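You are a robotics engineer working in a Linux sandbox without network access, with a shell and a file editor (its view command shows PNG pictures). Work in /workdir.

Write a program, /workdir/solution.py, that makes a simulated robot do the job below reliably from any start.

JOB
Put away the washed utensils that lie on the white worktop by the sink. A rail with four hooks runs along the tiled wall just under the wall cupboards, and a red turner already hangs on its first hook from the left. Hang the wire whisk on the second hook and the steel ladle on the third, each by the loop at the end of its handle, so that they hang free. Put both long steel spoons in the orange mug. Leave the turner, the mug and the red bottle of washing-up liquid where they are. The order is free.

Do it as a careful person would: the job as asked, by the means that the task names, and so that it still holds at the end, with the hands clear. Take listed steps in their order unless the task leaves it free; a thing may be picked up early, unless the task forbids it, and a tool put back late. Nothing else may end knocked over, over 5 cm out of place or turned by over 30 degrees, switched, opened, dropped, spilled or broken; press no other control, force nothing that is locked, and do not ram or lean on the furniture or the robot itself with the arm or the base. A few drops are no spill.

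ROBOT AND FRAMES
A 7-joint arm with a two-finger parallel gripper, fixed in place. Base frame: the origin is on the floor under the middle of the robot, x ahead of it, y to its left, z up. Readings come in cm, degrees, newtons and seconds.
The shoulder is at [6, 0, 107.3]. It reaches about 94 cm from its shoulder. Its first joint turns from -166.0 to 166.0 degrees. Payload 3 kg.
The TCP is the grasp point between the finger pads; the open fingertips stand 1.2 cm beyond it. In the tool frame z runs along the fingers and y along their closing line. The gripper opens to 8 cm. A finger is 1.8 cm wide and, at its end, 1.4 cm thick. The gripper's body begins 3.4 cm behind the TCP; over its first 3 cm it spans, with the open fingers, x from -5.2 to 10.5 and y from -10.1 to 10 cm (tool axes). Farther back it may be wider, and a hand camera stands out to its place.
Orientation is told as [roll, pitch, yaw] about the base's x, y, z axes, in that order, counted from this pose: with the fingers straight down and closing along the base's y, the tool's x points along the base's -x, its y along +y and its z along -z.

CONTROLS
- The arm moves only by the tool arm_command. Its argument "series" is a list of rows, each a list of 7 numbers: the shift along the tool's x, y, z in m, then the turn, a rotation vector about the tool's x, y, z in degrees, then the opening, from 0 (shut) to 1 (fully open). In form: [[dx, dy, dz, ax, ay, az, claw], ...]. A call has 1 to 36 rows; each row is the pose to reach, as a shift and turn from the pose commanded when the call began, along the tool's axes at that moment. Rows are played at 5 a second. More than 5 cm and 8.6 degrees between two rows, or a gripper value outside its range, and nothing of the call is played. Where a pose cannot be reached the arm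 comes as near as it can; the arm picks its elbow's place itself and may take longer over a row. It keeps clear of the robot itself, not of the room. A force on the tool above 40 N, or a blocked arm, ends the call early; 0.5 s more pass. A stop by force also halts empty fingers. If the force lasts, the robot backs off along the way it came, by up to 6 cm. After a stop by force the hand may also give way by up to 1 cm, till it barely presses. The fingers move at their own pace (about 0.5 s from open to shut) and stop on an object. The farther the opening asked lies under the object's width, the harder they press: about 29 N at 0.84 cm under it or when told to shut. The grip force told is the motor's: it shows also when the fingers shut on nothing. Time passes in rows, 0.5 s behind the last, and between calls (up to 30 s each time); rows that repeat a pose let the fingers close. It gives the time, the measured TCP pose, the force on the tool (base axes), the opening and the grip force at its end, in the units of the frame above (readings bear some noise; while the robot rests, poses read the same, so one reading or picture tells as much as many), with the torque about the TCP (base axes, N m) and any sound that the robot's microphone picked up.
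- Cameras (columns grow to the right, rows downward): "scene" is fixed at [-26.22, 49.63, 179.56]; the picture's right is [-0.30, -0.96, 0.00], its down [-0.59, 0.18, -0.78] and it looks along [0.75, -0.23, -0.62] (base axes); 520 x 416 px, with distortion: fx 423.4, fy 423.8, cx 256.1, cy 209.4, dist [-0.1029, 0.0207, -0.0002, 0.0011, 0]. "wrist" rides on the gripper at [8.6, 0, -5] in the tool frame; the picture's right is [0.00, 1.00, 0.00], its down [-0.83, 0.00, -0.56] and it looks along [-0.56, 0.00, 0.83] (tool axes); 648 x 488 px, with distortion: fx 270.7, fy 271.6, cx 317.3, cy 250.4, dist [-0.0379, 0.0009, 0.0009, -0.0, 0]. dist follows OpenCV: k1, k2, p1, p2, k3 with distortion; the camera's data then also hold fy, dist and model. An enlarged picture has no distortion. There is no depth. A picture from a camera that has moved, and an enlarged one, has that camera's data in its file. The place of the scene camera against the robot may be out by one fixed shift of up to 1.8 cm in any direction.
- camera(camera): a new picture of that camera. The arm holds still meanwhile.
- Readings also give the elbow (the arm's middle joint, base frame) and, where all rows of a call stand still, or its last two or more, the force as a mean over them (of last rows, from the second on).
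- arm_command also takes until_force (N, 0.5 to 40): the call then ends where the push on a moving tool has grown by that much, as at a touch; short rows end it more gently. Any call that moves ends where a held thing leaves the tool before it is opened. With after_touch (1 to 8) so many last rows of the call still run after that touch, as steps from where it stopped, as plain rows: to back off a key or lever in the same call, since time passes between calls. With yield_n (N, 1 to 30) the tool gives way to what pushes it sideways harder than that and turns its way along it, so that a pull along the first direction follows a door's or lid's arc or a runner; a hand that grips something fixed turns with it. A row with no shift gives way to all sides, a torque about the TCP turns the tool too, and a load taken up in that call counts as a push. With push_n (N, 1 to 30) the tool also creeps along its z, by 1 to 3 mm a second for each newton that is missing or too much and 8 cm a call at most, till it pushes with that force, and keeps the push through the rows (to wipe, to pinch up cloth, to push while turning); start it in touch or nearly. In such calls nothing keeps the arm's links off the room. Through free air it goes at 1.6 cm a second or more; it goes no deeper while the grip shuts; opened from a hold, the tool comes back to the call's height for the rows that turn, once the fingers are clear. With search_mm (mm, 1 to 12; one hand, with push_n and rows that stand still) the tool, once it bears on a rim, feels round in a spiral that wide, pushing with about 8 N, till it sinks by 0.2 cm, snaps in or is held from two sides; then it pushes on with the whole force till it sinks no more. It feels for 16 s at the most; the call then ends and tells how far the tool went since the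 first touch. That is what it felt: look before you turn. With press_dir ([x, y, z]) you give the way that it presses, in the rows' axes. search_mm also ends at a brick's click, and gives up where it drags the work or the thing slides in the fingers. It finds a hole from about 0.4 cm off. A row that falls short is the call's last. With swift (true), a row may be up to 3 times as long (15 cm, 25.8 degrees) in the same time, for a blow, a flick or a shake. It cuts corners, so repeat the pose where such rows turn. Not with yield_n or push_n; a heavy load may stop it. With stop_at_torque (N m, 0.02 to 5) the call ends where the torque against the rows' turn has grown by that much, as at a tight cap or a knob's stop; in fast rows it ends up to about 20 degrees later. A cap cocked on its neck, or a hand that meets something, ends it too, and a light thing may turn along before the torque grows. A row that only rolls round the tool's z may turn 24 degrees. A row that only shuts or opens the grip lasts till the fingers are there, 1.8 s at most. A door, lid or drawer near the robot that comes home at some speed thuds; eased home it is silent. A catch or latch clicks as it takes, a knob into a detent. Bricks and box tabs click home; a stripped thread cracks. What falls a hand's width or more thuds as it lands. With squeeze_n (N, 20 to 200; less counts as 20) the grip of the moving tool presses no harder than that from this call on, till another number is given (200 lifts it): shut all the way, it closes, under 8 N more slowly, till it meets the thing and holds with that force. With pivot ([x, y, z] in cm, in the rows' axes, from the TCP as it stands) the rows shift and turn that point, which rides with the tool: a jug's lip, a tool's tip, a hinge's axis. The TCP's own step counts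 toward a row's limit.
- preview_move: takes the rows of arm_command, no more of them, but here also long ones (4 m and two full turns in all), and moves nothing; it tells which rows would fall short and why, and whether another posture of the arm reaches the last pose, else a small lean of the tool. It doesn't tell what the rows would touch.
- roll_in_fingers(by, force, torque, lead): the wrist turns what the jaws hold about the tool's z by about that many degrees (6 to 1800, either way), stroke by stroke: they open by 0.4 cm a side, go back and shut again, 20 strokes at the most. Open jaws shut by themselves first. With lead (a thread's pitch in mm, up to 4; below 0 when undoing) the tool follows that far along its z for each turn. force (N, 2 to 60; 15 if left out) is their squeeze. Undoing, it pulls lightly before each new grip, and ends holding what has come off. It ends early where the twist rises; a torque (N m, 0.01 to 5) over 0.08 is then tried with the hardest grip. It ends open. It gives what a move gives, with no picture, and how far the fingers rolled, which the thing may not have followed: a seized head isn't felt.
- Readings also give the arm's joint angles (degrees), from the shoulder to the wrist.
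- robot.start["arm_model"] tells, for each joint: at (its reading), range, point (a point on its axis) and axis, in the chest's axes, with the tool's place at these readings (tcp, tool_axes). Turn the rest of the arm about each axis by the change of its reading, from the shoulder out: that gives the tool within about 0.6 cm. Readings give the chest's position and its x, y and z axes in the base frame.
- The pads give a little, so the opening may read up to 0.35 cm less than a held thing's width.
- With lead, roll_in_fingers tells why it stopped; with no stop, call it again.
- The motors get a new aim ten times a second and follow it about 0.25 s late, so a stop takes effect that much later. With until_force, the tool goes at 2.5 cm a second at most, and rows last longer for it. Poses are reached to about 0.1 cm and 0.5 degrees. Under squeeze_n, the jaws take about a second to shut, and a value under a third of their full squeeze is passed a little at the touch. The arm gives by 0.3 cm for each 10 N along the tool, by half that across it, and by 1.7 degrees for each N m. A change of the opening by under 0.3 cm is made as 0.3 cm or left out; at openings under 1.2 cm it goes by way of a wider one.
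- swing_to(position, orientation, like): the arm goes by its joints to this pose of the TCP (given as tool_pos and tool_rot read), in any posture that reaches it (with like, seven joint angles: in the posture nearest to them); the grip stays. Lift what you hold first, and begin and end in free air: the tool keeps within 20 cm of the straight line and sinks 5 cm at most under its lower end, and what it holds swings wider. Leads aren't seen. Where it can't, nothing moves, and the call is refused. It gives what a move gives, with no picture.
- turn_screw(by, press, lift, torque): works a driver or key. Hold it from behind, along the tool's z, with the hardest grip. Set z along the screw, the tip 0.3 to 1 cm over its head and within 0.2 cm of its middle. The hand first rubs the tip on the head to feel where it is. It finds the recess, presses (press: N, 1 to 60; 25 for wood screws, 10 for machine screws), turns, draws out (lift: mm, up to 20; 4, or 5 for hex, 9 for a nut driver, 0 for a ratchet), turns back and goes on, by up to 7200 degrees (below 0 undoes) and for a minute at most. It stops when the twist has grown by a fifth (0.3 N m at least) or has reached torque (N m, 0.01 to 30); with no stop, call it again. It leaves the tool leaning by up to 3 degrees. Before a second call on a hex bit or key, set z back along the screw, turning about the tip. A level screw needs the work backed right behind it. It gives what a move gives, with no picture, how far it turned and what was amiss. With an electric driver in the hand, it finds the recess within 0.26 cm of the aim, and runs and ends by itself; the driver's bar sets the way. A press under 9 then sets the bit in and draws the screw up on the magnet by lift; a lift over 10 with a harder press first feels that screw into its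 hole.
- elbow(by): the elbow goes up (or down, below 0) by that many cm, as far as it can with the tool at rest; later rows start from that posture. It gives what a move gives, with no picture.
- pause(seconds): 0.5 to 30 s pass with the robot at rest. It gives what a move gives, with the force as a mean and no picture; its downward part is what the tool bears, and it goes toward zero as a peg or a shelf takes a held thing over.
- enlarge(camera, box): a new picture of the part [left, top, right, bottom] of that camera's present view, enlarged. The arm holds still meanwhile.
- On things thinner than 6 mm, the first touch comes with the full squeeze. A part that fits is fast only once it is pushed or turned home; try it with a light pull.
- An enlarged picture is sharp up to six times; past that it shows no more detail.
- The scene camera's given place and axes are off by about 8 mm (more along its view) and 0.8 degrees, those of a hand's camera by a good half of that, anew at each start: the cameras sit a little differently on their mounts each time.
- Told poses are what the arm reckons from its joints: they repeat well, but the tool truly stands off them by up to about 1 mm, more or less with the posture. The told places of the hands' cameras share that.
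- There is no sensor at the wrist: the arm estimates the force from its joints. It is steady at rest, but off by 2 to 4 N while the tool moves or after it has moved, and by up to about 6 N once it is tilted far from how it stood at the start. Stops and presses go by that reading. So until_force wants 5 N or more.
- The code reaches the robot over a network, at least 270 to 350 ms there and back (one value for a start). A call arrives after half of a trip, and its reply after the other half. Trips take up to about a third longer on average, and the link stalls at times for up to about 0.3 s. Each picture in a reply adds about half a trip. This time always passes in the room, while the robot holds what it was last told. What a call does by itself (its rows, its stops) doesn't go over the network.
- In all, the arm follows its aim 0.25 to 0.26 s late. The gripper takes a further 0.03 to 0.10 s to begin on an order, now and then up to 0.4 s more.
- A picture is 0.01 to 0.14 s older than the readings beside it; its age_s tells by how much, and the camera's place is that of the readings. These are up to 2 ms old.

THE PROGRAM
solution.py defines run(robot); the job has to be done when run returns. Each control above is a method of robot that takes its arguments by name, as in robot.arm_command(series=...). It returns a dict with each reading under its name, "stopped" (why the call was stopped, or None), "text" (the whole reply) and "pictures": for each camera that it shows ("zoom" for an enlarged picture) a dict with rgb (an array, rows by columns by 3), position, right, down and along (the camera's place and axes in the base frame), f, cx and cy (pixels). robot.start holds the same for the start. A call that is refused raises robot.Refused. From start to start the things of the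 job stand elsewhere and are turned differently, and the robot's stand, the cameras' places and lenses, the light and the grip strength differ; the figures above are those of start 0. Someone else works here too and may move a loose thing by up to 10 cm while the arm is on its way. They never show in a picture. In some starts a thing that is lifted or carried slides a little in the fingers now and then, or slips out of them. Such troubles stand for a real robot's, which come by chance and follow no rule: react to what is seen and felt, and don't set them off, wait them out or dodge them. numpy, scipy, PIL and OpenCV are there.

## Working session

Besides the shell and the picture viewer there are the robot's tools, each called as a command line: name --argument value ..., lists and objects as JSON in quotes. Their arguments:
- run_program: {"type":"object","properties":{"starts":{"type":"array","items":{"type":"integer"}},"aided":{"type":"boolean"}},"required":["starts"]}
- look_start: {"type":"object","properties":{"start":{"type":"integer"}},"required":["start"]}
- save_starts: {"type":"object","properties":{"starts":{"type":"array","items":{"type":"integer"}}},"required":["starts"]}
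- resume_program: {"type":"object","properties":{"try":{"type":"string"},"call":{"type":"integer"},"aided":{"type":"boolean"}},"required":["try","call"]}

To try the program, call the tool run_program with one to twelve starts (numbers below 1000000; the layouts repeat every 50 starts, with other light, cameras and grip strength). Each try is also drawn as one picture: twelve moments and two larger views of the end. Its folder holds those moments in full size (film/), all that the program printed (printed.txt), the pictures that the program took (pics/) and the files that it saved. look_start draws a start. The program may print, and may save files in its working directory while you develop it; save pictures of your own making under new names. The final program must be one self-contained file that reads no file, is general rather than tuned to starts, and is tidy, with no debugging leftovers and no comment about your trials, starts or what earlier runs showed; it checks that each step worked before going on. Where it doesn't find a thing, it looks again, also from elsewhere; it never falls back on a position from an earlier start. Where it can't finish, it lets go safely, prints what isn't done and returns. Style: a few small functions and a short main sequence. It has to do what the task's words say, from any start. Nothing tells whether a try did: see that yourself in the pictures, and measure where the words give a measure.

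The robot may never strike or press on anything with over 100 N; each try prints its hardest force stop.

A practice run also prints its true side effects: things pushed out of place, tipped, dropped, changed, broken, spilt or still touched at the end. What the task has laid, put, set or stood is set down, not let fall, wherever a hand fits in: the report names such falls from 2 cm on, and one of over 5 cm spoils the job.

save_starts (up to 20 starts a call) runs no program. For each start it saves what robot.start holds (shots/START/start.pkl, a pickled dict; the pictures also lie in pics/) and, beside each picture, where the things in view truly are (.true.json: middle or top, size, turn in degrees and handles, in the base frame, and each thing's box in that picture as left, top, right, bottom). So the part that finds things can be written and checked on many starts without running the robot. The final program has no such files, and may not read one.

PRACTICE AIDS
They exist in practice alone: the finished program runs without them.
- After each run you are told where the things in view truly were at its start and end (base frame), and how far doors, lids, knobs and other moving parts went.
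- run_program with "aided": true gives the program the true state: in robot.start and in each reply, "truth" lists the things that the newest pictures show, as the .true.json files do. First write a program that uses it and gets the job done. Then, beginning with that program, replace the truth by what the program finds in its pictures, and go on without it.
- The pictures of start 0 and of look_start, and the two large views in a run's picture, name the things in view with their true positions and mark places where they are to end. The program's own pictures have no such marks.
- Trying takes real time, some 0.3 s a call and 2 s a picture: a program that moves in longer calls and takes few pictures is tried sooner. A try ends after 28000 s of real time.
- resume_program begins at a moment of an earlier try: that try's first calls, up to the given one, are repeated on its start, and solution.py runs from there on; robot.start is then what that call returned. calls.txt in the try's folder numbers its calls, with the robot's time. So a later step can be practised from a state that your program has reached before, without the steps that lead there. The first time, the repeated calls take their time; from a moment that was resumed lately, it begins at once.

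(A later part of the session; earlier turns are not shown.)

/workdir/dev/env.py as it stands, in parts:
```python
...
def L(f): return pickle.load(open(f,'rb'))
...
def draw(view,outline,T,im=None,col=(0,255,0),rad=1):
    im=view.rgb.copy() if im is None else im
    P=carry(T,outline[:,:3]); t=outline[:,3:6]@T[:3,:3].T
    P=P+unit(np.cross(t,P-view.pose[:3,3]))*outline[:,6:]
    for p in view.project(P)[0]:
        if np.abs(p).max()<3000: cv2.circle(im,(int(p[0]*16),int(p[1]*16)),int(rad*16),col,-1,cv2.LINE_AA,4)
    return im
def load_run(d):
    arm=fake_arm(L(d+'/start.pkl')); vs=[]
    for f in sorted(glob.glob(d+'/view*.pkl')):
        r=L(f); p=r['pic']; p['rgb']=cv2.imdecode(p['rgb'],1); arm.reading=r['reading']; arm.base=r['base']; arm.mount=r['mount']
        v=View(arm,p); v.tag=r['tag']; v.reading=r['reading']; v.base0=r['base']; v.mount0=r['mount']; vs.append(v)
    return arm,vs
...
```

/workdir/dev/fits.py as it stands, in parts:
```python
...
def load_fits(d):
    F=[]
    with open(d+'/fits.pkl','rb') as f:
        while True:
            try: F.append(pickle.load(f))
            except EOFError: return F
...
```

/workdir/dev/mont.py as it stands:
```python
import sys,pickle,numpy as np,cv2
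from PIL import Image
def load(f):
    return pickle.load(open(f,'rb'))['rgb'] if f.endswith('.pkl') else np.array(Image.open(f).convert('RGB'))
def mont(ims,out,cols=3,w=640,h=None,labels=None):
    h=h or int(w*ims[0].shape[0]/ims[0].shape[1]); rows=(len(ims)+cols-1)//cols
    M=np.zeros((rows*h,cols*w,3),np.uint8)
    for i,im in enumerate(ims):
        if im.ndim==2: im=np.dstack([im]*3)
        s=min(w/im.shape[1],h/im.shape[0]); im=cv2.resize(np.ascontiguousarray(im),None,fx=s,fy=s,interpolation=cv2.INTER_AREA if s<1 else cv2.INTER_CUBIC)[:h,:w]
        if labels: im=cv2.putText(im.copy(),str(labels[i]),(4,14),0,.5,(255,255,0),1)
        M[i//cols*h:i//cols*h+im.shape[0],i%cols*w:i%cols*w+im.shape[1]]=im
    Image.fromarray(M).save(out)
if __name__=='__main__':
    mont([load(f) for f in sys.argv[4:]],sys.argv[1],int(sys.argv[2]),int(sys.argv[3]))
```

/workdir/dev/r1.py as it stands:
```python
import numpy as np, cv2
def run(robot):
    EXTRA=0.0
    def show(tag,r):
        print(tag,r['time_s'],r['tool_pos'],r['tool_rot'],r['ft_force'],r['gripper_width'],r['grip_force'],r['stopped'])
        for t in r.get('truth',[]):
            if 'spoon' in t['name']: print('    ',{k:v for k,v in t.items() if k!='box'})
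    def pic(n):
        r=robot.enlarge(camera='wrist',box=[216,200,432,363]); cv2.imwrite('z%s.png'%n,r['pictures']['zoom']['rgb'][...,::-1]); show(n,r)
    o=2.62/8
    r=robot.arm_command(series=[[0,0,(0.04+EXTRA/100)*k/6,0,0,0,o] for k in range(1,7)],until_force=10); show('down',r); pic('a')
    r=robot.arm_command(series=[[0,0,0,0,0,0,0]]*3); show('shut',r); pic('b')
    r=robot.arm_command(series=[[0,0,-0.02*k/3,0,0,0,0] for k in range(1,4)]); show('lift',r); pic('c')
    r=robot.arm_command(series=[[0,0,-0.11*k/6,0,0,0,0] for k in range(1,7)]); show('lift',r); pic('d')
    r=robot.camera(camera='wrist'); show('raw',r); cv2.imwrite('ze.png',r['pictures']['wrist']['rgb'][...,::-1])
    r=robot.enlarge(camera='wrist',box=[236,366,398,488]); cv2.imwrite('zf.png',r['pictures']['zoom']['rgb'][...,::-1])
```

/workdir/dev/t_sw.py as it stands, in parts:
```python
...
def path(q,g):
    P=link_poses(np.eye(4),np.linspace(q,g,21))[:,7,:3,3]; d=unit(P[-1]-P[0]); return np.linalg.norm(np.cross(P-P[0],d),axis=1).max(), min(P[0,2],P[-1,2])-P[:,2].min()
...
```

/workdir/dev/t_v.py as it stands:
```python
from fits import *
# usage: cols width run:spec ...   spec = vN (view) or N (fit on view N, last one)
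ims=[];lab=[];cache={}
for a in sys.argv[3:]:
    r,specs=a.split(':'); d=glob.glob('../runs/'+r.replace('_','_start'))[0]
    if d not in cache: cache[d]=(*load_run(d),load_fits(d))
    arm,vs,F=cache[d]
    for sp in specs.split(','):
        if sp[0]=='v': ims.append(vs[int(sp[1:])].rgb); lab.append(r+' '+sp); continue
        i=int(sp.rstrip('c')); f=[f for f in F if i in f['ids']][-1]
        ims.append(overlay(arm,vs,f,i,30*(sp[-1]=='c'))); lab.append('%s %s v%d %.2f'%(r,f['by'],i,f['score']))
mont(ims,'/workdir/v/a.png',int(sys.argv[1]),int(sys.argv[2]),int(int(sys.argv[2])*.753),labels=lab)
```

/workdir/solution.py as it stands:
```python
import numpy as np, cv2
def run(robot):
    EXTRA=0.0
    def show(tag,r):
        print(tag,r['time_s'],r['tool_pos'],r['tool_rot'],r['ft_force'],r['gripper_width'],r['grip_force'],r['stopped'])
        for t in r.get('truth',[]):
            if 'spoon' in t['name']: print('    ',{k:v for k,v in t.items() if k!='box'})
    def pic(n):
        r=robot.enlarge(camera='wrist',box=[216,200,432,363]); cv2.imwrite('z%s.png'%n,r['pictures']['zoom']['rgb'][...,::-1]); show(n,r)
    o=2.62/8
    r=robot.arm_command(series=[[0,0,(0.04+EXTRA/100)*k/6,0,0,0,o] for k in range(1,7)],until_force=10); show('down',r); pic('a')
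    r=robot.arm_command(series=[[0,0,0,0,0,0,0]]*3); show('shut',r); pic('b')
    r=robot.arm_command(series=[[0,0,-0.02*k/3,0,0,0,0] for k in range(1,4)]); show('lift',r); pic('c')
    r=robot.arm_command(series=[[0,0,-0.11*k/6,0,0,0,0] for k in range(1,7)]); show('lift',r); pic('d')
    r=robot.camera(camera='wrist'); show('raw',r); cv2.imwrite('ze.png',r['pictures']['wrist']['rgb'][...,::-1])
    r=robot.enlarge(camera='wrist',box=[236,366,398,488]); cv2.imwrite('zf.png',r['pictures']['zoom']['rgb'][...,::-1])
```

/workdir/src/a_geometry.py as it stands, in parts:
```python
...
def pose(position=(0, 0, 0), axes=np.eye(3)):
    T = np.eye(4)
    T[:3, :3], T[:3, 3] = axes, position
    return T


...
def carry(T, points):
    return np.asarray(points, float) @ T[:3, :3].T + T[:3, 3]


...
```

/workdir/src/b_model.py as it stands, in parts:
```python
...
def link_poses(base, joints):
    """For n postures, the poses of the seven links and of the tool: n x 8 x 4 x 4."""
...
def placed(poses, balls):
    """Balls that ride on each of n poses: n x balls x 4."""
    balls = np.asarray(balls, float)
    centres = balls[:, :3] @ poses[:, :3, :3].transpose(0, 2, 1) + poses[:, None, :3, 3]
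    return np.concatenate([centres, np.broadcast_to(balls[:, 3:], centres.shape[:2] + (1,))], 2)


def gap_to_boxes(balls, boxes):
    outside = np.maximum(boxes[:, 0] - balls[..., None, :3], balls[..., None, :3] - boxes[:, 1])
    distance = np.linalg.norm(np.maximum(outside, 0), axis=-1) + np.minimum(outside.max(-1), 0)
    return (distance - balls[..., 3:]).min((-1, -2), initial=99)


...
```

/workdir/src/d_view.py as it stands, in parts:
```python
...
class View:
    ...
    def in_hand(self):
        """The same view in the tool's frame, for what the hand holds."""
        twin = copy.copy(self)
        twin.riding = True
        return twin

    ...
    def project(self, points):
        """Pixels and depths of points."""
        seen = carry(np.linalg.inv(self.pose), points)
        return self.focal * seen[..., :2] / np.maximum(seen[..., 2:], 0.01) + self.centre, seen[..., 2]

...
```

```bash
cd /workdir && sed -i "s/print(tag,r\['time_s'\].*/print(tag,*[r.get(k) for k in ('time_s','tool_pos','tool_rot','ft_force','gripper_width','grip_force','stopped')])/; s/for t in r.get('truth',\[\]):/for t in r.get('truth',[])[:0 if len(tag)>1 else 99]:/" dev/r1.py && cp dev/r1.py solution.py
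```

```text
(no output)
```

resume_program --try "026_start50" --call 232 --aided true

```text
start 50: the program ran to its end; ended at 445 s after 10 calls; force stops 0; side effects: none; picture: runs/029_start50/film.png
truly, at the start (base frame, cm): long spoon middle [64.1, -4.2, 91.2], turned 153.0 degrees; mug middle [74.0, -10.1, 95.6], turned -127.0 degrees; whisk middle [47.9, 41.2, 93.7], turned -130.0 degrees; ladle middle [45.3, 25.5, 95.4], turned -135.0 degrees; long spoon middle [51.9, 2.8, 91.2], turned 112.0 degrees
truly, at the end (base frame, cm): long spoon middle [65.5, -4.4, 91.2], turned 168.0 degrees; mug middle [74.0, -10.1, 95.6], turned -127.0 degrees; whisk middle [52.9, 68.0, 128.3], turned -40.0 degrees; ladle middle [62.8, 60.4, 127.5], turned 112.0 degrees; long spoon middle [51.9, 2.8, 91.2], turned 112.0 degrees; food waste dryer stop key middle [78.0, 9.4, 98.0], slid to -0.0 (shut 0.0, open 0.2); purifier temperature dial middle [80.5, -10.7, 122.5], turned to -0.0 degrees (shut 0.0, open 120.0); food waste dryer middle [84.1, 19.1, 101.0], turned -45.0 degrees; waste dryer lid middle [84.0, 18.9, 113.8], turned to -0.0 degrees (shut 0.0, open 95.0); hot water unlock key middle [86.7, -15.8, 119.0], slid to -0.0 (shut 0.0, open 0.2); purifier full cup key middle [86.7, -15.8, 122.0], slid to -0.0 (shut 0.0, open 0.2); purifier half cup key middle [86.7, -15.8, 125.0], slid to -0.0 (shut 0.0, open 0.2); washing-up liquid middle [78.5, 38.9, 102.2], turned -45.0 degrees
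truly, parts that move: food waste dryer start key slides from 0 (shut) to 2 (open) mm: -0 at the start, -0 to -0 on the way, -0 at the end; waste dryer lid turns from 0 (shut) to 95 (open) degrees: -0 at the start, -0 to -0 on the way, -0 at the end; purifier temperature dial turns from 0 (shut) to 120 (open) degrees: -0 at the start, -0 to -0 on the way, -0 at the end; hot water unlock key slides from 0 (shut) to 2 (open) mm: -0 at the start, -0 to -0 on the way, -0 at the end; purifier full cup key slides from 0 (shut) to 2 (open) mm: -0 at the start, -0 to -0 on the way, -0 at the end; purifier half cup key slides from 0 (shut) to 2 (open) mm: -0 at the start, -0 to -0 on the way, -0 at the end; food waste dryer stop key slides from 0 (shut) to 2 (open) mm: -0 at the start, -0 to -0 on the way, -0 at the end
down 436.9 [66.46, 0.54, 92.35] [-0.3, -2.4, -101.9] [-0.6, -2.7, 0.7] 2.66 0.0 None
a None None None None None None None
     {'name': 'long spoon', 'centre': [64.1, -4.2, 91.2], 'size': [4.0, 20.9, 0.8], 'yaw': 153.0, 'tilt': 1, 'foot_top_z': [90.6, 91.9]}
     {'name': 'long spoon', 'centre': [51.9, 2.8, 91.2], 'size': [4.0, 20.9, 0.8], 'yaw': 112.0, 'tilt': 1, 'foot_top_z': [90.6, 91.9]}
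shut 439.0 [66.46, 0.54, 92.33] [-0.3, -2.4, -101.9] [-0.6, -3.0, 0.4] 0.76 28.7 None
b None None None None None None None
     {'name': 'long spoon', 'centre': [65.4, -4.5, 91.3], 'size': [4.0, 20.9, 0.8], 'yaw': 168.0, 'tilt': 1, 'foot_top_z': [90.6, 91.9]}
     {'name': 'long spoon', 'centre': [51.9, 2.8, 91.2], 'size': [4.0, 20.9, 0.8], 'yaw': 112.0, 'tilt': 1, 'foot_top_z': [90.6, 91.9]}
lift 440.9 [66.51, 0.6, 94.34] [-0.2, -2.4, -101.9] [-1.3, -1.4, 0.2] 0.0 22.4 stopped in row 3: the held thing left the tool; the commanded pose is now the measured one
c None None None None None None None
     {'name': 'long spoon', 'centre': [65.5, -4.4, 91.2], 'size': [4.0, 20.9, 0.8], 'yaw': 168.0, 'tilt': 1, 'foot_top_z': [90.6, 91.9]}
     {'name': 'long spoon', 'centre': [51.9, 2.8, 91.2], 'size': [4.0, 20.9, 0.8], 'yaw': 112.0, 'tilt': 1, 'foot_top_z': [90.6, 91.9]}
lift 443.4 [66.66, 1.04, 105.32] [-0.3, -2.4, -101.9] [0.1, 0.1, -1.9] 0.0 22.7 None
d None None None None None None None
     {'name': 'long spoon', 'centre': [65.5, -4.4, 91.2], 'size': [4.0, 20.9, 0.8], 'yaw': 168.0, 'tilt': 1, 'foot_top_z': [90.6, 91.9]}
     {'name': 'long spoon', 'centre': [51.9, 2.8, 91.2], 'size': [4.0, 20.9, 0.8], 'yaw': 112.0, 'tilt': 1, 'foot_top_z': [90.6, 91.9]}
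raw None None None None None None None
```

```bash
cd /workdir && python - <<'EOF'
import sys; sys.path.insert(0,'dev')
from mont import mont
import cv2
mont([cv2.imread(f'runs/029_start50/z{n}.png')[...,::-1] for n in 'abc'],'v/a.png',3,560,421,labels=list('abc'))
EOF
```

```text
(no output)
```

View /workdir/v/a.png

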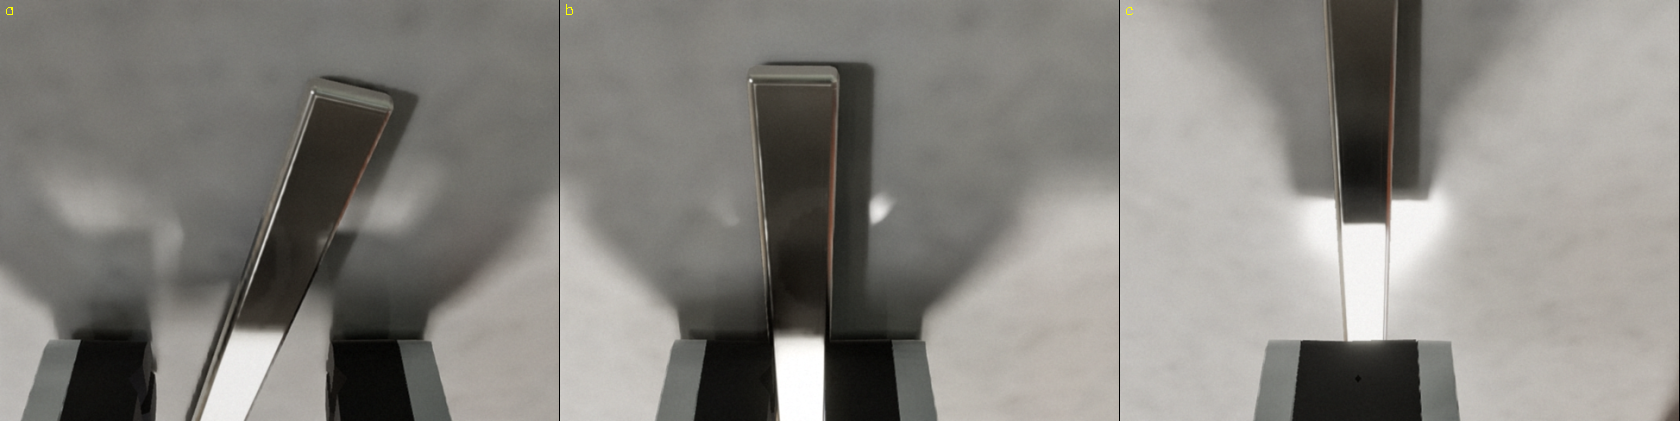

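```bash
cd /workdir && sed -i "s/EXTRA=0.0/EXTRA=0.22/; s/\[:0 if len(tag)>1 else 99\]/[:99 if tag=='d' else 0]/" dev/r1.py && cp dev/r1.py solution.py
```

```text
(no output)
```

resume_program --try "026_start50" --call 232 --aided true

```text
start 50: the program ran to its end; ended at 445 s after 10 calls; force stops 0; side effects: bar spoon is still touched; picture: runs/030_start50/film.png
truly, at the start (base frame, cm): long spoon middle [64.1, -4.2, 91.2], turned 153.0 degrees; mug middle [74.0, -10.1, 95.6], turned -127.0 degrees; whisk middle [47.9, 41.2, 93.7], turned -130.0 degrees; ladle middle [45.3, 25.5, 95.4], turned -135.0 degrees; long spoon middle [51.9, 2.8, 91.2], turned 112.0 degrees
truly, at the end (base frame, cm): long spoon middle [65.6, -4.1, 104.2], turned 168.0 degrees; mug middle [74.0, -10.1, 95.6], turned -127.0 degrees; whisk middle [52.9, 68.0, 128.3], turned -40.0 degrees; ladle middle [62.8, 60.4, 127.5], turned 112.0 degrees; long spoon middle [51.9, 2.8, 91.2], turned 112.0 degrees; food waste dryer stop key middle [78.0, 9.4, 98.0], slid to -0.0 (shut 0.0, open 0.2); purifier temperature dial middle [80.5, -10.7, 122.5], turned to -0.0 degrees (shut 0.0, open 120.0); food waste dryer middle [84.1, 19.1, 101.0], turned -45.0 degrees; waste dryer lid middle [84.0, 18.9, 113.8], turned to -0.0 degrees (shut 0.0, open 95.0); hot water unlock key middle [86.7, -15.8, 119.0], slid to -0.0 (shut 0.0, open 0.2); purifier full cup key middle [86.7, -15.8, 122.0], slid to -0.0 (shut 0.0, open 0.2); purifier half cup key middle [86.7, -15.8, 125.0], slid to -0.0 (shut 0.0, open 0.2); washing-up liquid middle [78.5, 38.9, 102.2], turned -45.0 degrees
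truly, parts that move: food waste dryer start key slides from 0 (shut) to 2 (open) mm: -0 at the start, -0 to -0 on the way, -0 at the end; waste dryer lid turns from 0 (shut) to 95 (open) degrees: -0 at the start, -0 to -0 on the way, -0 at the end; purifier temperature dial turns from 0 (shut) to 120 (open) degrees: -0 at the start, -0 to -0 on the way, -0 at the end; hot water unlock key slides from 0 (shut) to 2 (open) mm: -0 at the start, -0 to -0 on the way, -0 at the end; purifier full cup key slides from 0 (shut) to 2 (open) mm: -0 at the start, -0 to -0 on the way, -0 at the end; purifier half cup key slides from 0 (shut) to 2 (open) mm: -0 at the start, -0 to -0 on the way, -0 at the end; food waste dryer stop key slides from 0 (shut) to 2 (open) mm: -0 at the start, -0 to -0 on the way, -0 at the end
down 437.0 [66.49, 0.56, 92.22] [-0.1, -2.4, -101.9] [-1.6, -2.8, 4.6] 2.62 0.0 None
a None None None None None None None
shut 439.0 [66.48, 0.57, 92.21] [-0.1, -2.2, -101.9] [-0.8, -2.5, 3.4] 0.76 29.1 None
b None None None None None None None
lift 440.9 [66.49, 0.6, 94.09] [-0.1, -2.3, -101.9] [-0.4, -0.7, -0.1] 0.76 28.9 None
c None None None None None None None
lift 443.5 [66.63, 1.05, 105.07] [-0.3, -2.5, -101.9] [0.4, -0.3, -1.8] 0.76 29.1 None
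d None None None None None None None
     {'name': 'long spoon', 'centre': [65.6, -4.1, 104.2], 'size': [4.0, 20.9, 0.8], 'yaw': 168.0, 'tilt': 2, 'foot_top_z': [103.4, 104.9]}
     {'name': 'long spoon', 'centre': [51.9, 2.8, 91.2], 'size': [4.0, 20.9, 0.8], 'yaw': 112.0, 'tilt': 1, 'foot_top_z': [90.6, 91.9]}
raw None None None None None None None
```

```bash
cd /workdir && python - <<'EOF'
import sys; sys.path.insert(0,'dev')
from mont import mont
import cv2
mont([cv2.imread(f'runs/030_start50/z{n}.png')[...,::-1] for n in 'def'],'v/a.png',3,560,421,labels=list('def'))
EOF
```

```text
(no output)
```

View /workdir/v/a.png

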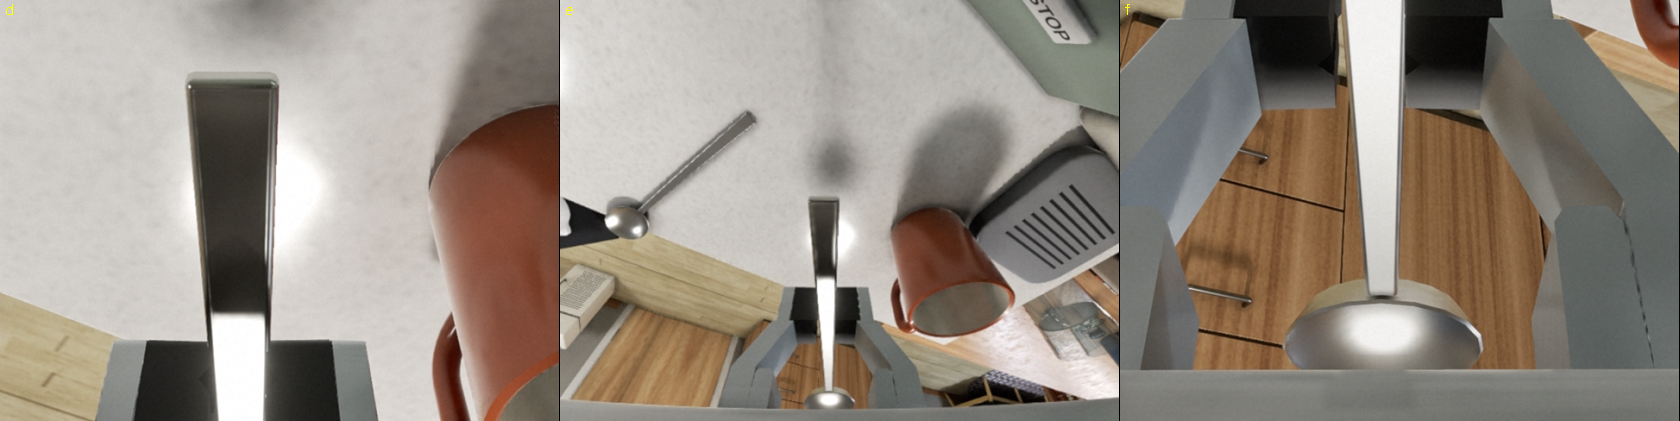

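```bash
cd /workdir/dev && cat > t_slide.py <<'EOF'
from env import *
import os
for d in sorted(sum([glob.glob('../runs/%s*'%p) for p in sys.argv[1:]],[])):
    last=None
    for f in sorted(glob.glob(d+'/view*.pkl')):
        r=L(f); R=r['reading']
        if R['gripper_width']>2.3 or 'truth' not in R: last=None; continue
        nm='whisk' if R['gripper_width']>1.6 else 'ladle' if R['gripper_width']>0.95 else 'spoon'
        T=pose(R['tool_pos'],Rotation.from_euler('xyz',R['tool_rot'],degrees=True).as_matrix()@FINGERS_DOWN)
        ts=[t for t in R['truth'] if nm in t['name'] and 'centre' in t]
        if not ts: continue
        c=min((carry(np.linalg.inv(T),t['centre']) for t in ts),key=np.linalg.norm)
        if last is None: print('\n',os.path.basename(d),nm,c,end=' ')
        else: print(f[-6:-4],np.round(c-last,1)+0,end=' ')
        if last is None: last=c
EOF
python t_slide.py 013 014 015 021 022 025
```

```text
 013_start3 whisk [-5.37  0.07 -2.86] 07 [0. 0. 0.] 08 [0. 0. 0.] 09 [0. 0. 0.] 10 [0. 0. 0.] 
 013_start3 ladle [ 3.32 -0.11 -2.78] 13 [0. 0. 0.] 14 [-0.1  0.   0. ] 15 [0. 0. 0.] 16 [-0.1  0.   0. ] 
 013_start3 ladle [ 1.33 -0.14 -2.67] 19 [0. 0. 0.] 20 [0.1 0.1 0. ] 21 [0.  0.1 0.1] 22 [0.  0.1 0. ] 
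 013_start5 spoon [-12.25 -25.53   0.12] 08 [-0.2  0.  -1.5] 09 [-0.8  0.   0.4] 10 [-1.6  0.   3.3] 11 [-2.7  0.   7.1] 
 013_start5 ladle [ 3.07 -0.11 -2.82] 14 [-0.1  0.   0.1] 15 [0. 0. 0.] 16 [-0.1  0.1  0. ] 17 [-0.1  0.1  0. ] 
 013_start5 ladle [ 1.34 -0.09 -2.66] 20 [0.  0.  0.1] 21 [-0.1 -0.1  0. ] 22 [-0.1  0.   0. ] 23 [ 0.  -0.1  0. ] 
 013_start5 ladle [-1.05 -0.19 -3.67] 26 [-0.2  0.1  0.2] 27 [-0.8  0.1  0.5] 28 [-1.5  0.1  1.2] 29 [-2.1  0.2  1.9] 
 013_start5 ladle [-3.63 -0.03 -4.91] 32 [-0.3  0.   0.2] 33 [-0.8  0.1  0.9] 34 [-1.5  0.1  1.6] 35 [-1.9  0.1  2.7] 
 014_start16 whisk [-5.37 -0.12 -2.04] 14 [0. 0. 0.] 15 [0. 0. 0.] 16 [0.  0.  0.1] 17 [0.  0.  0.1] 18 [0.  0.1 0.1] 19 [0.  0.1 0.1] 20 [0.  0.1 0.1] 21 [0.  0.  0.1] 22 [0.  0.1 0.1] 23 [0.  0.1 0.2] 24 [0.  0.1 0.1] 25 [0.  0.1 0.1] 26 [0.  0.1 0.1] 27 [0.  0.  0.1] 28 [0.  0.1 0.1] 29 [0.  0.1 0.1] 30 [0.  0.1 0.1] 31 [0.  0.1 0.1] 
 014_start4 whisk [-5.45 -0.08 -2.01] 14 [-0.1  0.   0. ] 15 [-0.1  0.   0. ] 16 [0.  0.1 0. ] 17 [0.  0.1 0. ] 18 [0. 0. 0.] 19 [ 0.   0.1 -0.2] 20 [ 0.   0.1 -0.2] 21 [ 0.   0.1 -0.1] 22 [ 0.1  0.  -0.1] 
 014_start4 ladle [ 3.81 -0.26 -2.77] 30 [0.  0.  0.1] 31 [0.  0.1 0.1] 
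 015_start18 whisk [-5.48 -0.09 -1.94] 14 [0.  0.1 0.1] 15 [0.  0.1 0.2] 16 [0.1 0.2 0.1] 17 [0.5 0.2 0.2] 18 [0.5 0.2 0.2] 19 [0.5 0.2 0.3] 
 015_start6 whisk [-5.73 -0.09 -2.04] 14 [-0.1  0.1  0. ] 15 [-0.1  0.1 -0.1] 16 [-0.1  0.1 -0.1] 
 021_start10 whisk [-4.53  0.01 -2.25] 14 [ 0.  -0.1  0. ] 15 [ 0.  -0.1  0. ] 16 [-0.1  0.   0. ] 17 [-0.1 -0.1  0.1] 18 [-0.1 -0.1  0.1] 19 [-0.1 -0.1  0.1] 
 021_start10 ladle [ 2.88 -0.12 -2.81] 27 [-0.1 -0.1 -0.1] 
 021_start16 whisk [-4.31 -0.05 -2.48] 14 [0.1 0.1 0. ] 15 [0.  0.1 0.1] 16 [0.  0.1 0. ] 17 [0.1 0.1 0. ] 18 [0.1 0.1 0. ] 19 [0. 0. 0.] 
 021_start16 ladle [ 3.85 -0.15 -2.68] 27 [0. 0. 0.] 
 021_start18 whisk [-4.46 -0.08 -2.18] 14 [ 0.  -0.1  0. ] 15 [0. 0. 0.] 16 [0. 0. 0.] 17 [0.  0.  0.1] 18 [0.  0.  0.1] 19 [0. 0. 0.] 
 021_start18 ladle [ 2.02 -0.06 -2.83] 
 021_start6 whisk [-4.82 -0.13 -1.64] 14 [ 0.  -0.1  0. ] 15 [ 0.  -0.1  0. ] 16 [0. 0. 0.] 17 [0.1 0.  0. ] 18 [0.1 0.  0. ] 19 [0. 0. 0.] 
 021_start6 ladle [ 1.83 -0.17 -2.85] 27 [-0.3  0.  -0.2] 28 [-0.6  0.  -0.2] 
 022_start10 ladle [ 3.46 -0.08 -2.79] 10 [-0.1  0.   0. ] 11 [-0.2 -0.1 -0.1] 
 022_start10 whisk [-4.56 -0.05 -2.26] 23 [-0.1 -0.1  0.1] 24 [-0.1 -0.1  0.1] 25 [0.  0.  0.1] 26 [0.  0.  0.1] 27 [0.  0.  0.1] 
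 022_start16 ladle [ 2.13 -0.19 -2.91] 10 [-0.1  0.   0.1] 11 [-0.1  0.1  0. ] 
 022_start16 whisk [-4.46 -0.14 -1.53] 23 [-0.1  0.1  0. ] 24 [ 0.   0.1 -0.1] 25 [0. 0. 0.] 26 [ 0.   0.  -0.1] 27 [ 0.   0.  -0.1] 
 022_start24 ladle [ 3.64 -0.08 -2.66] 12 [-0.1 -0.1 -0.1] 13 [-0.3  0.  -0.2] 
 022_start24 whisk [-4.78 -0.03 -2.28] 25 [ 0.1 -0.1  0. ] 26 [ 0.1 -0.1  0. ] 27 [ 0.1 -0.2  0. ] 28 [ 0.1 -0.1  0. ] 29 [ 0.1 -0.1  0. ] 
 025_start13 spoon [-5.17 -0.01  1.3 ] 10 [ 0.  -0.1 -0.1] 11 [ 0.  -0.1 -0.1] 
 025_start13 spoon [-5.19  0.01  1.32] 19 [-0.1  0.  -0.1] 20 [-0.1  0.  -0.1] 
 025_start4 spoon [-7.21  0.    1.37] 08 [-0.1 -0.1  0. ] 09 [-0.1 -0.1  0. ] 
 025_start4 spoon [-4.66  0.04  1.21] 16 [ 0.  -0.1  0.1] 17 [ 0.  -0.1  0.1] 
 025_start9 spoon [-4.08  0.04  1.21] 09 [ 0.  -0.1  0. ] 10 [ 0.  -0.1  0. ] 
 025_start9 spoon [-5.48 -0.02  1.83] 18 [0. 0. 0.] 19 [0. 0. 0.] 
```

```bash
cd /workdir && cut -c1-170 runs/026_start52/log.txt | grep -v "planned" | head -48; for s in 61 62; do grep "FAILED\|refused" runs/026_start$s/log.txt | cut -c1-140 | head -12; done
```

```text
[24/47] spot mug 0.81 [-41.3  -72.78] 169.90
[24/54] spot ladle 0.71 [-22.71 -24.  ] -0.37
[24/65] spot first spoon 0.84 [-58.74 -49.91] 174.53
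[24/79] spot second spoon 0.80 [-33.52 -62.61] -102.97
[24/93] spot whisk 0.59 [-18.    -9.69] 8.50
[102/184] hook ladle 0.55 [ -0.4   -9.85 142.67] [5, 6]
[120/204] close ladle 0.14 [-1.41  0.63  0.13  0.39  0.    4.18] 7
[120/204] FAILED the ladle is no longer where it was seen
[148/244] spot mug 0.81 [-41.3  -72.39] 170.61
[148/250] spot ladle 0.73 [-24.22 -33.03] 0.87
[148/255] spot first spoon 0.84 [-33.39 -62.66] -102.48
[148/260] spot second spoon 0.64 [-58.75 -49.5 ] 172.91
[148/266] spot whisk 0.64 [-17.54  -9.38] 8.64
[210/324] hook ladle 0.67 [ -0.06  -9.89 142.56] [13, 14]
[233/349] close ladle 0.62 [-0.27  0.12  0.03 -0.03  0.   -0.36] 15
[236/353] close ladle 0.67 [ 0.14 -0.31 -0.01  0.01  0.    0.15] 16
[240/357] down [ 0.01 -0.02 -0.05 -0.02 -0.1   0.22] [0.1, -0.2, -0.6] stopped in row 6: the force on the tool passed its limit at 40 N (the readings are from after the s
[242/360] grip 1.18 35.40
[245/368] held ladle 1.00 [-0.07 -0.27  0.    0.    0.    0.51] 1.18 17
[245/370] plan 3 [array([ 89., -69.,  41.]), array([ 77., -68.,  41.])] [-21.49  31.14   2.18  75.27 103.93 106.46  99.52]
[282/448] held ladle 0.49 [ 0.01  0.08  0.   -0.   -0.   -0.1 ] 1.18 18
[282/448] held ladle 0.62 [-0.    0.03 -0.39  0.   -0.21  0.91] 1.18 18
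[292/464] lowered 0 [-0.18  1.07  0.25] [-0.6, -0.4, -0.1] stopped in row 20: the force on the tool changed by as much as was asked; the commanded pose now lies on the ro
[292/466] held ladle 0.55 [ 0.02  0.08 -0.    0.    0.    1.  ] 1.22 19
[292/466] held ladle 0.70 [ 0.    0.12 -0.13 -0.   -3.08  0.15] 1.22 19
[295/472] swung [1.1, -0.6, 0.5] None
[313/496] hangs ladle 0.65 [ 0.65 -0.26 -0.12 -0.   -0.11 -1.77] 20
[360/558] hook whisk 0.62 [ -0.02   0.13 142.51] [21, 22]
[374/574] close whisk 0.85 [-0.44  0.21 -0.03 -0.   -0.    0.06] 23
[388/592] close whisk 0.65 [ 0.41 -0.18  0.03 -0.05 -0.    0.72] 25
[388/595] loop 0.62 [-17.56  -9.35  92.28] 17.89 [24, 26]
[414/627] close whisk 0.86 [ -0.23  -0.33  -0.22 -17.85  -0.31  -0.52] 27
[416/632] close whisk 0.86 [ -0.03   0.11  -0.04 -17.92   0.06   0.39] 28
[421/637] down [-0.02 -0.05 -0.01 -0.36 -0.09  0.36] [-2.3, -0.4, 1.6] None
[422/641] grip 1.95 35.00
[426/650] held whisk 0.87 [-0.01 -0.13 -0.   -0.    0.    0.11] 1.95 29
[426/660] plan 41 [array([-81., -50.,  18.]), array([-60., -78., -11.])] [  55.71    1.96  -55.05  102.3  -128.35   40.7  -122.84]
[441/684] held whisk 0.56 [-0.06 -0.16  0.   -0.   -0.   -0.07] 1.95 30
[441/684] held whisk 0.86 [ 0.01 -0.09 -0.36 -0.    0.65  0.05] 1.95 30
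[448/698] hook again 0.47 [-0.06  0.05  0.12] [31, 32, 33]
[448/700] held whisk 0.74 [-0.03 -0.07  0.    0.    0.   -0.17] 1.95 34
[454/706] lowered 0 [-1.37  0.01  1.03] [0.0, 1.9, 1.4] None
[456/710] tug [-1.49 -0.01  0.91] [2.5, 3.1, 1.6] stopped in row 7: the force on the tool changed by as much as was asked; the commanded pose now lies on the row's line, 
[461/717] swung [1.1, 2.9, 1.4] None
[495/777] hangs whisk 0.74 [-0.09  2.64 -0.64  0.    0.2  -0.44] 35
[514/802] close second spoon 1.05 [-0.38  0.16 -0.01 -0.05 -0.    2.31] 36
[516/805] close second spoon 0.90 [-0.57  0.02 -0.01  0.01 -0.   -0.29] 37
[520/810] down [ 0.01  0.06 -0.02  0.    0.    0.  ] [0.2, -0.1, -1.0] None
[634/1006] FAILED the ladle is no longer where it was seen
[720/1138] FAILED the arm can't get there
[807/1267] FAILED the arm can't get there
[917/1437] FAILED the arm can't get there
[1000/1553] FAILED the arm can't get there
[1082/1677] FAILED the arm can't get there
[1173/1810] FAILED the arm can't get there
[1257/1925] FAILED the arm can't get there
[1342/2053] FAILED the arm can't get there
[1433/2174] FAILED the arm can't get there
[513/788] FAILED the arm can't get there
[602/915] FAILED the arm can't get there
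[718/1087] FAILED the arm can't get there
[806/1213] FAILED the arm can't get there
[903/1356] FAILED the arm can't get there
[992/1483] FAILED the arm can't get there
[1079/1606] FAILED the arm can't get there
[1176/1753] FAILED the arm can't get there
[1248/1856] FAILED the first spoon is no longer where it was seen
[1330/1970] FAILED the arm can't get there
```

```bash
cd /workdir/dev && python - <<'EOF'
from env import *
ims=[];lab=[]
for d in sorted(glob.glob('../runs/02[56]*')):
    fs=[f for f in sorted(glob.glob(d+'/view*.pkl')) if L(f)['tag']=='see_standing']
    if len(fs)>1:
        ims.append(cv2.imdecode(L(fs[-1])['pic']['rgb'],1)); lab.append(d[8:]+fs[-1][-7:-4])
mont(ims,'/workdir/v/a.png',4,420,316,labels=lab)
EOF
```

```text
(no output)
```

View /workdir/v/a.png

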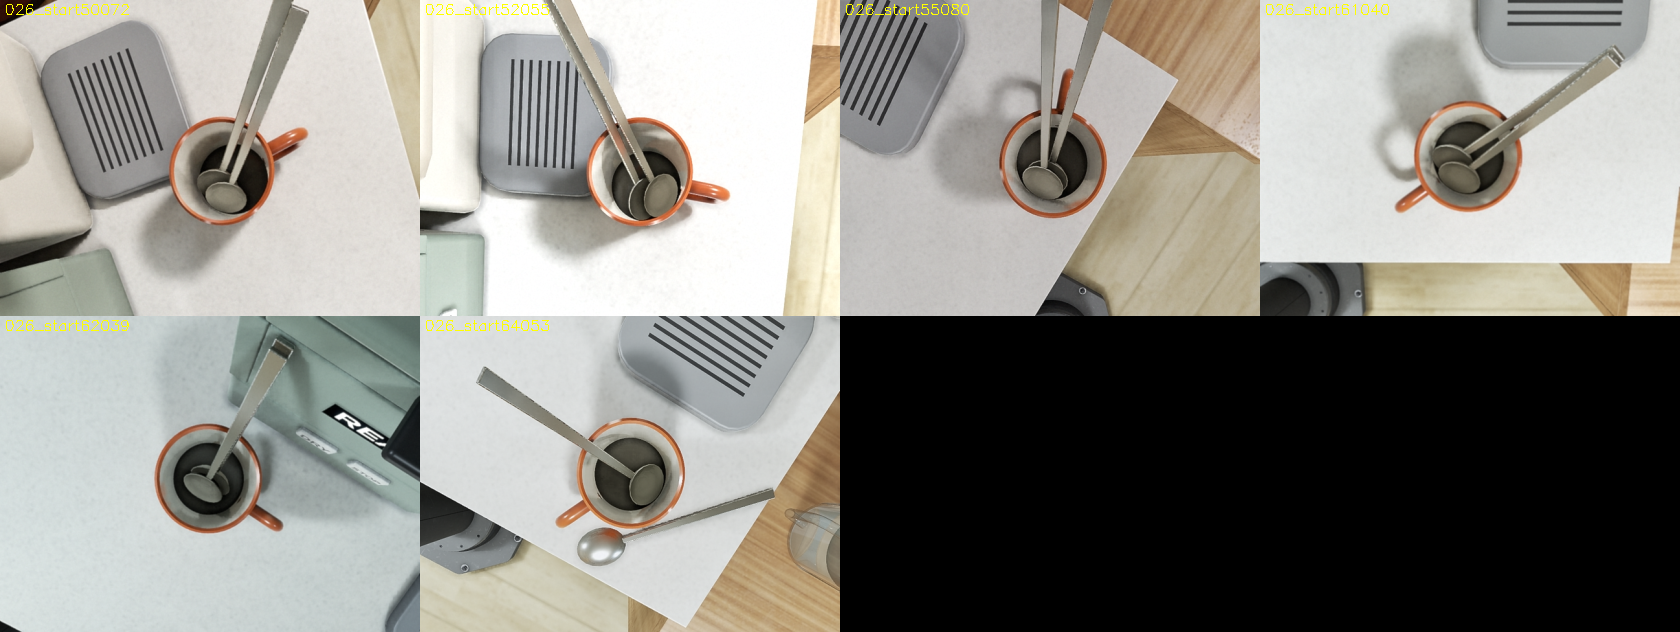

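```bash
cd /workdir/dev && python t_v.py 4 420 026_52:15,16,17,18,19,24c,26c,30; grep "down" ../runs/026_start52/log.txt | head -1 | cut -c1-600; python - <<'EOF'
from env import *
arm,vs=load_run('../runs/026_start52')
for i in (15,16,17):
    v=vs[i]; q=np.array(v.reading['joint angles']); links=link_poses(v.base0,q)
    print(i,q,links[0,7,:3,3],links[0,7,:3,:3].T.ravel(),{k:round(float(gap_to_boxes(placed(links[:,k],b),FURNITURE)[0]),1) for k,b in ARM_BALLS.items()},gap_to_boxes(placed(links[:,7],HAND_BALLS),FURNITURE[2:]))
EOF
```

```text
[240/357] down [ 0.01 -0.02 -0.05 -0.02 -0.1   0.22] [0.1, -0.2, -0.6] stopped in row 6: the force on the tool passed its limit at 40 N (the readings are from after the stop); the commanded pose is now the measured one
15 [  37.1  -31.7  -69.2  134.3  -32.5   57.5 -193.5] [-41.3  -33.24 104.29] [ 1.    0.02  0.09  0.02 -1.    0.    0.09 -0.   -1.  ] {2: 34.6, 3: 41.1, 4: 26.9, 5: 18.0} [11.34]
16 [  48.2  -25.8  -84.8  138.8  -33.2   44.3 -193.2] [-40.91 -33.07  96.36] [ 1.    0.01  0.09  0.01 -1.   -0.    0.09  0.   -1.  ] {2: 33.8, 3: 38.6, 4: 19.9, 5: 16.2} [11.17]
17 [  38.9  -31.3  -69.7  132.1  -31.4   58.7 -193.1] [-40.33 -33.31 105.35] [ 1.    0.01  0.09  0.01 -1.   -0.    0.09  0.   -1.  ] {2: 34.5, 3: 40.5, 4: 26.4, 5: 17.7} [10.7]
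```

View /workdir/v/a.png

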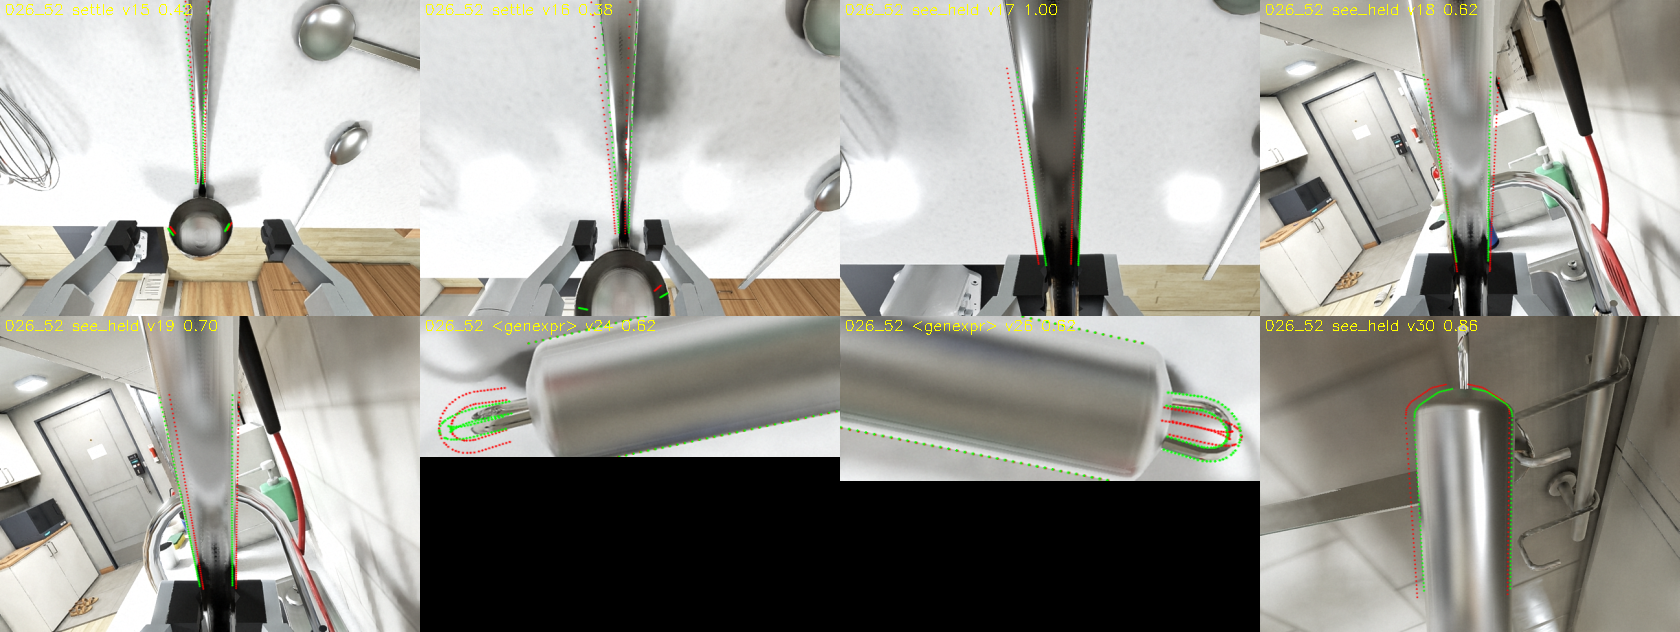

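```bash
cd /workdir/dev && cat fits.py; cat > heldset.py <<'EOF'
from fits import *
import os
def build():
    out=[]
    for d in sorted(glob.glob('../runs/02[1256]*')):
        if not os.path.exists(d+'/fits.pkl'): continue
        arm,vs=load_run(d); F=load_fits(d)
        for i,v in enumerate(vs):
            fs=[f for f in F if f['by']=='see_held' and i in f['ids']]
            if not fs: continue
            w=v.reading['gripper_width']; nm='whisk' if w>1.6 else 'ladle' if w>0.95 else 'spoon'
            end=KINDS[nm if nm!='spoon' else 'first spoon'].end
            f=fs[-1]
            if len(f['outline'])!=len(end): print('skip',d,i); continue
            sh=f['outline'][0,:3]-end[0,:3]
            out.append(dict(run=os.path.basename(d),i=i,name=nm,T=f['T']@pose(sh),start=f['start']@pose(sh),score=f['score'],n=len(fs),mount=f['mount'],base=f['base'],sh=sh))
    return out
if __name__=='__main__':
    S=build(); pickle.dump(S,open('held.pkl','wb')); print(collections.Counter(s['name'] for s in S))
EOF
python heldset.py 2>&1 | tail -8
```

```text
from env import *
def load_fits(d):
    F=[]
    with open(d+'/fits.pkl','rb') as f:
        while True:
            try: F.append(pickle.load(f))
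            except EOFError: return F
def overlay(arm,vs,f,i,crop=None):
    arm.base,arm.mount=f['base'],f['mount']; v=vs[i].in_hand() if f['riding'] else vs[i]
    im=draw(v,f['outline'],f['start'],col=(255,0,0),rad=.7); im=draw(v,f['outline'],f['T'],im,rad=.9)
    if crop:
        p=v.project(carry(f['T'],f['outline'][:,:3]))[0]; lo=np.clip(p.min(0)-crop,0,None).astype(int); hi=(p.max(0)+crop).astype(int)
        if (hi>lo+5).all() and lo[0]<im.shape[1]-5 and lo[1]<im.shape[0]-5: im=im[lo[1]:hi[1],lo[0]:hi[0]]
    return im
if __name__=='__main__':
    d=sys.argv[1]; arm,vs=load_run(d); F=load_fits(d)
    if len(sys.argv)==2:
        for k,f in enumerate(F):
            if len(f['ids'])>1 or f['by'] not in('settle','refine_kitchen') or f['ids'][0]>3: print(k,f['by'],f['ids'],'%.2f'%f['score'],as_six(between(f['start'],f['T'])))
    else:
        ims=[];lab=[]
        for a in sys.argv[4:]:
            if a[0]=='v': ims.append(vs[int(a[1:])].rgb); lab.append(a+' '+vs[int(a[1:])].tag); continue
            k=int(a.rstrip('c')); f=F[k]
            for i in f['ids']: ims.append(overlay(arm,vs,f,i,30*(a[-1]=='c'))); lab.append('%d %s v%d %.2f'%(k,f['by'],i,f['score']))
        mont(ims,'/workdir/v/a.png',int(sys.argv[2]),int(sys.argv[3]),int(int(sys.argv[3])*.753),labels=lab)
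Counter({'whisk': 45, 'spoon': 36, 'ladle': 35})
```

```bash
cd /workdir/dev && cat > t_held0.py <<'EOF'
from fits import *
S=L('held.pkl'); ims=[];lab=[]; cache={}
for s in S:
    if s['name']!=sys.argv[1]: continue
    if s['run'] not in cache: cache={s['run']:load_run('../runs/'+s['run'])}
    arm,vs=cache[s['run']]; arm.mount=s['mount']; v=vs[s['i']].in_hand()
    s['view']=v
    if s['name']=='whisk':
        im=draw(v,WHISK_LOOP[WHISK_LOOP[:,0]>-0.7][::3],s['T'],col=(255,0,0),rad=.6); im=draw(v,WHISK.end[::2],s['T'],im,rad=.7)
        c=v.project(s['T'][:3,3])[0].astype(int); im=cv2.copyMakeBorder(im,200,200,200,200,0)[c[1]+200-70:c[1]+200+150,c[0]+200-105:c[0]+200+105]
    else: im=draw(v,KINDS[s['name']].end[::2],s['T'],rad=.9)
    ims.append(im); lab.append('%s %d %.2f'%(s['run'][1:3]+'_'+s['run'][9:],s['i'],s['score']))
mont(ims,'/workdir/v/a.png',int(sys.argv[2]),int(sys.argv[3]),int(sys.argv[4]),labels=lab)
EOF
python t_held0.py whisk 9 210 220
```

```text
(no output)
```

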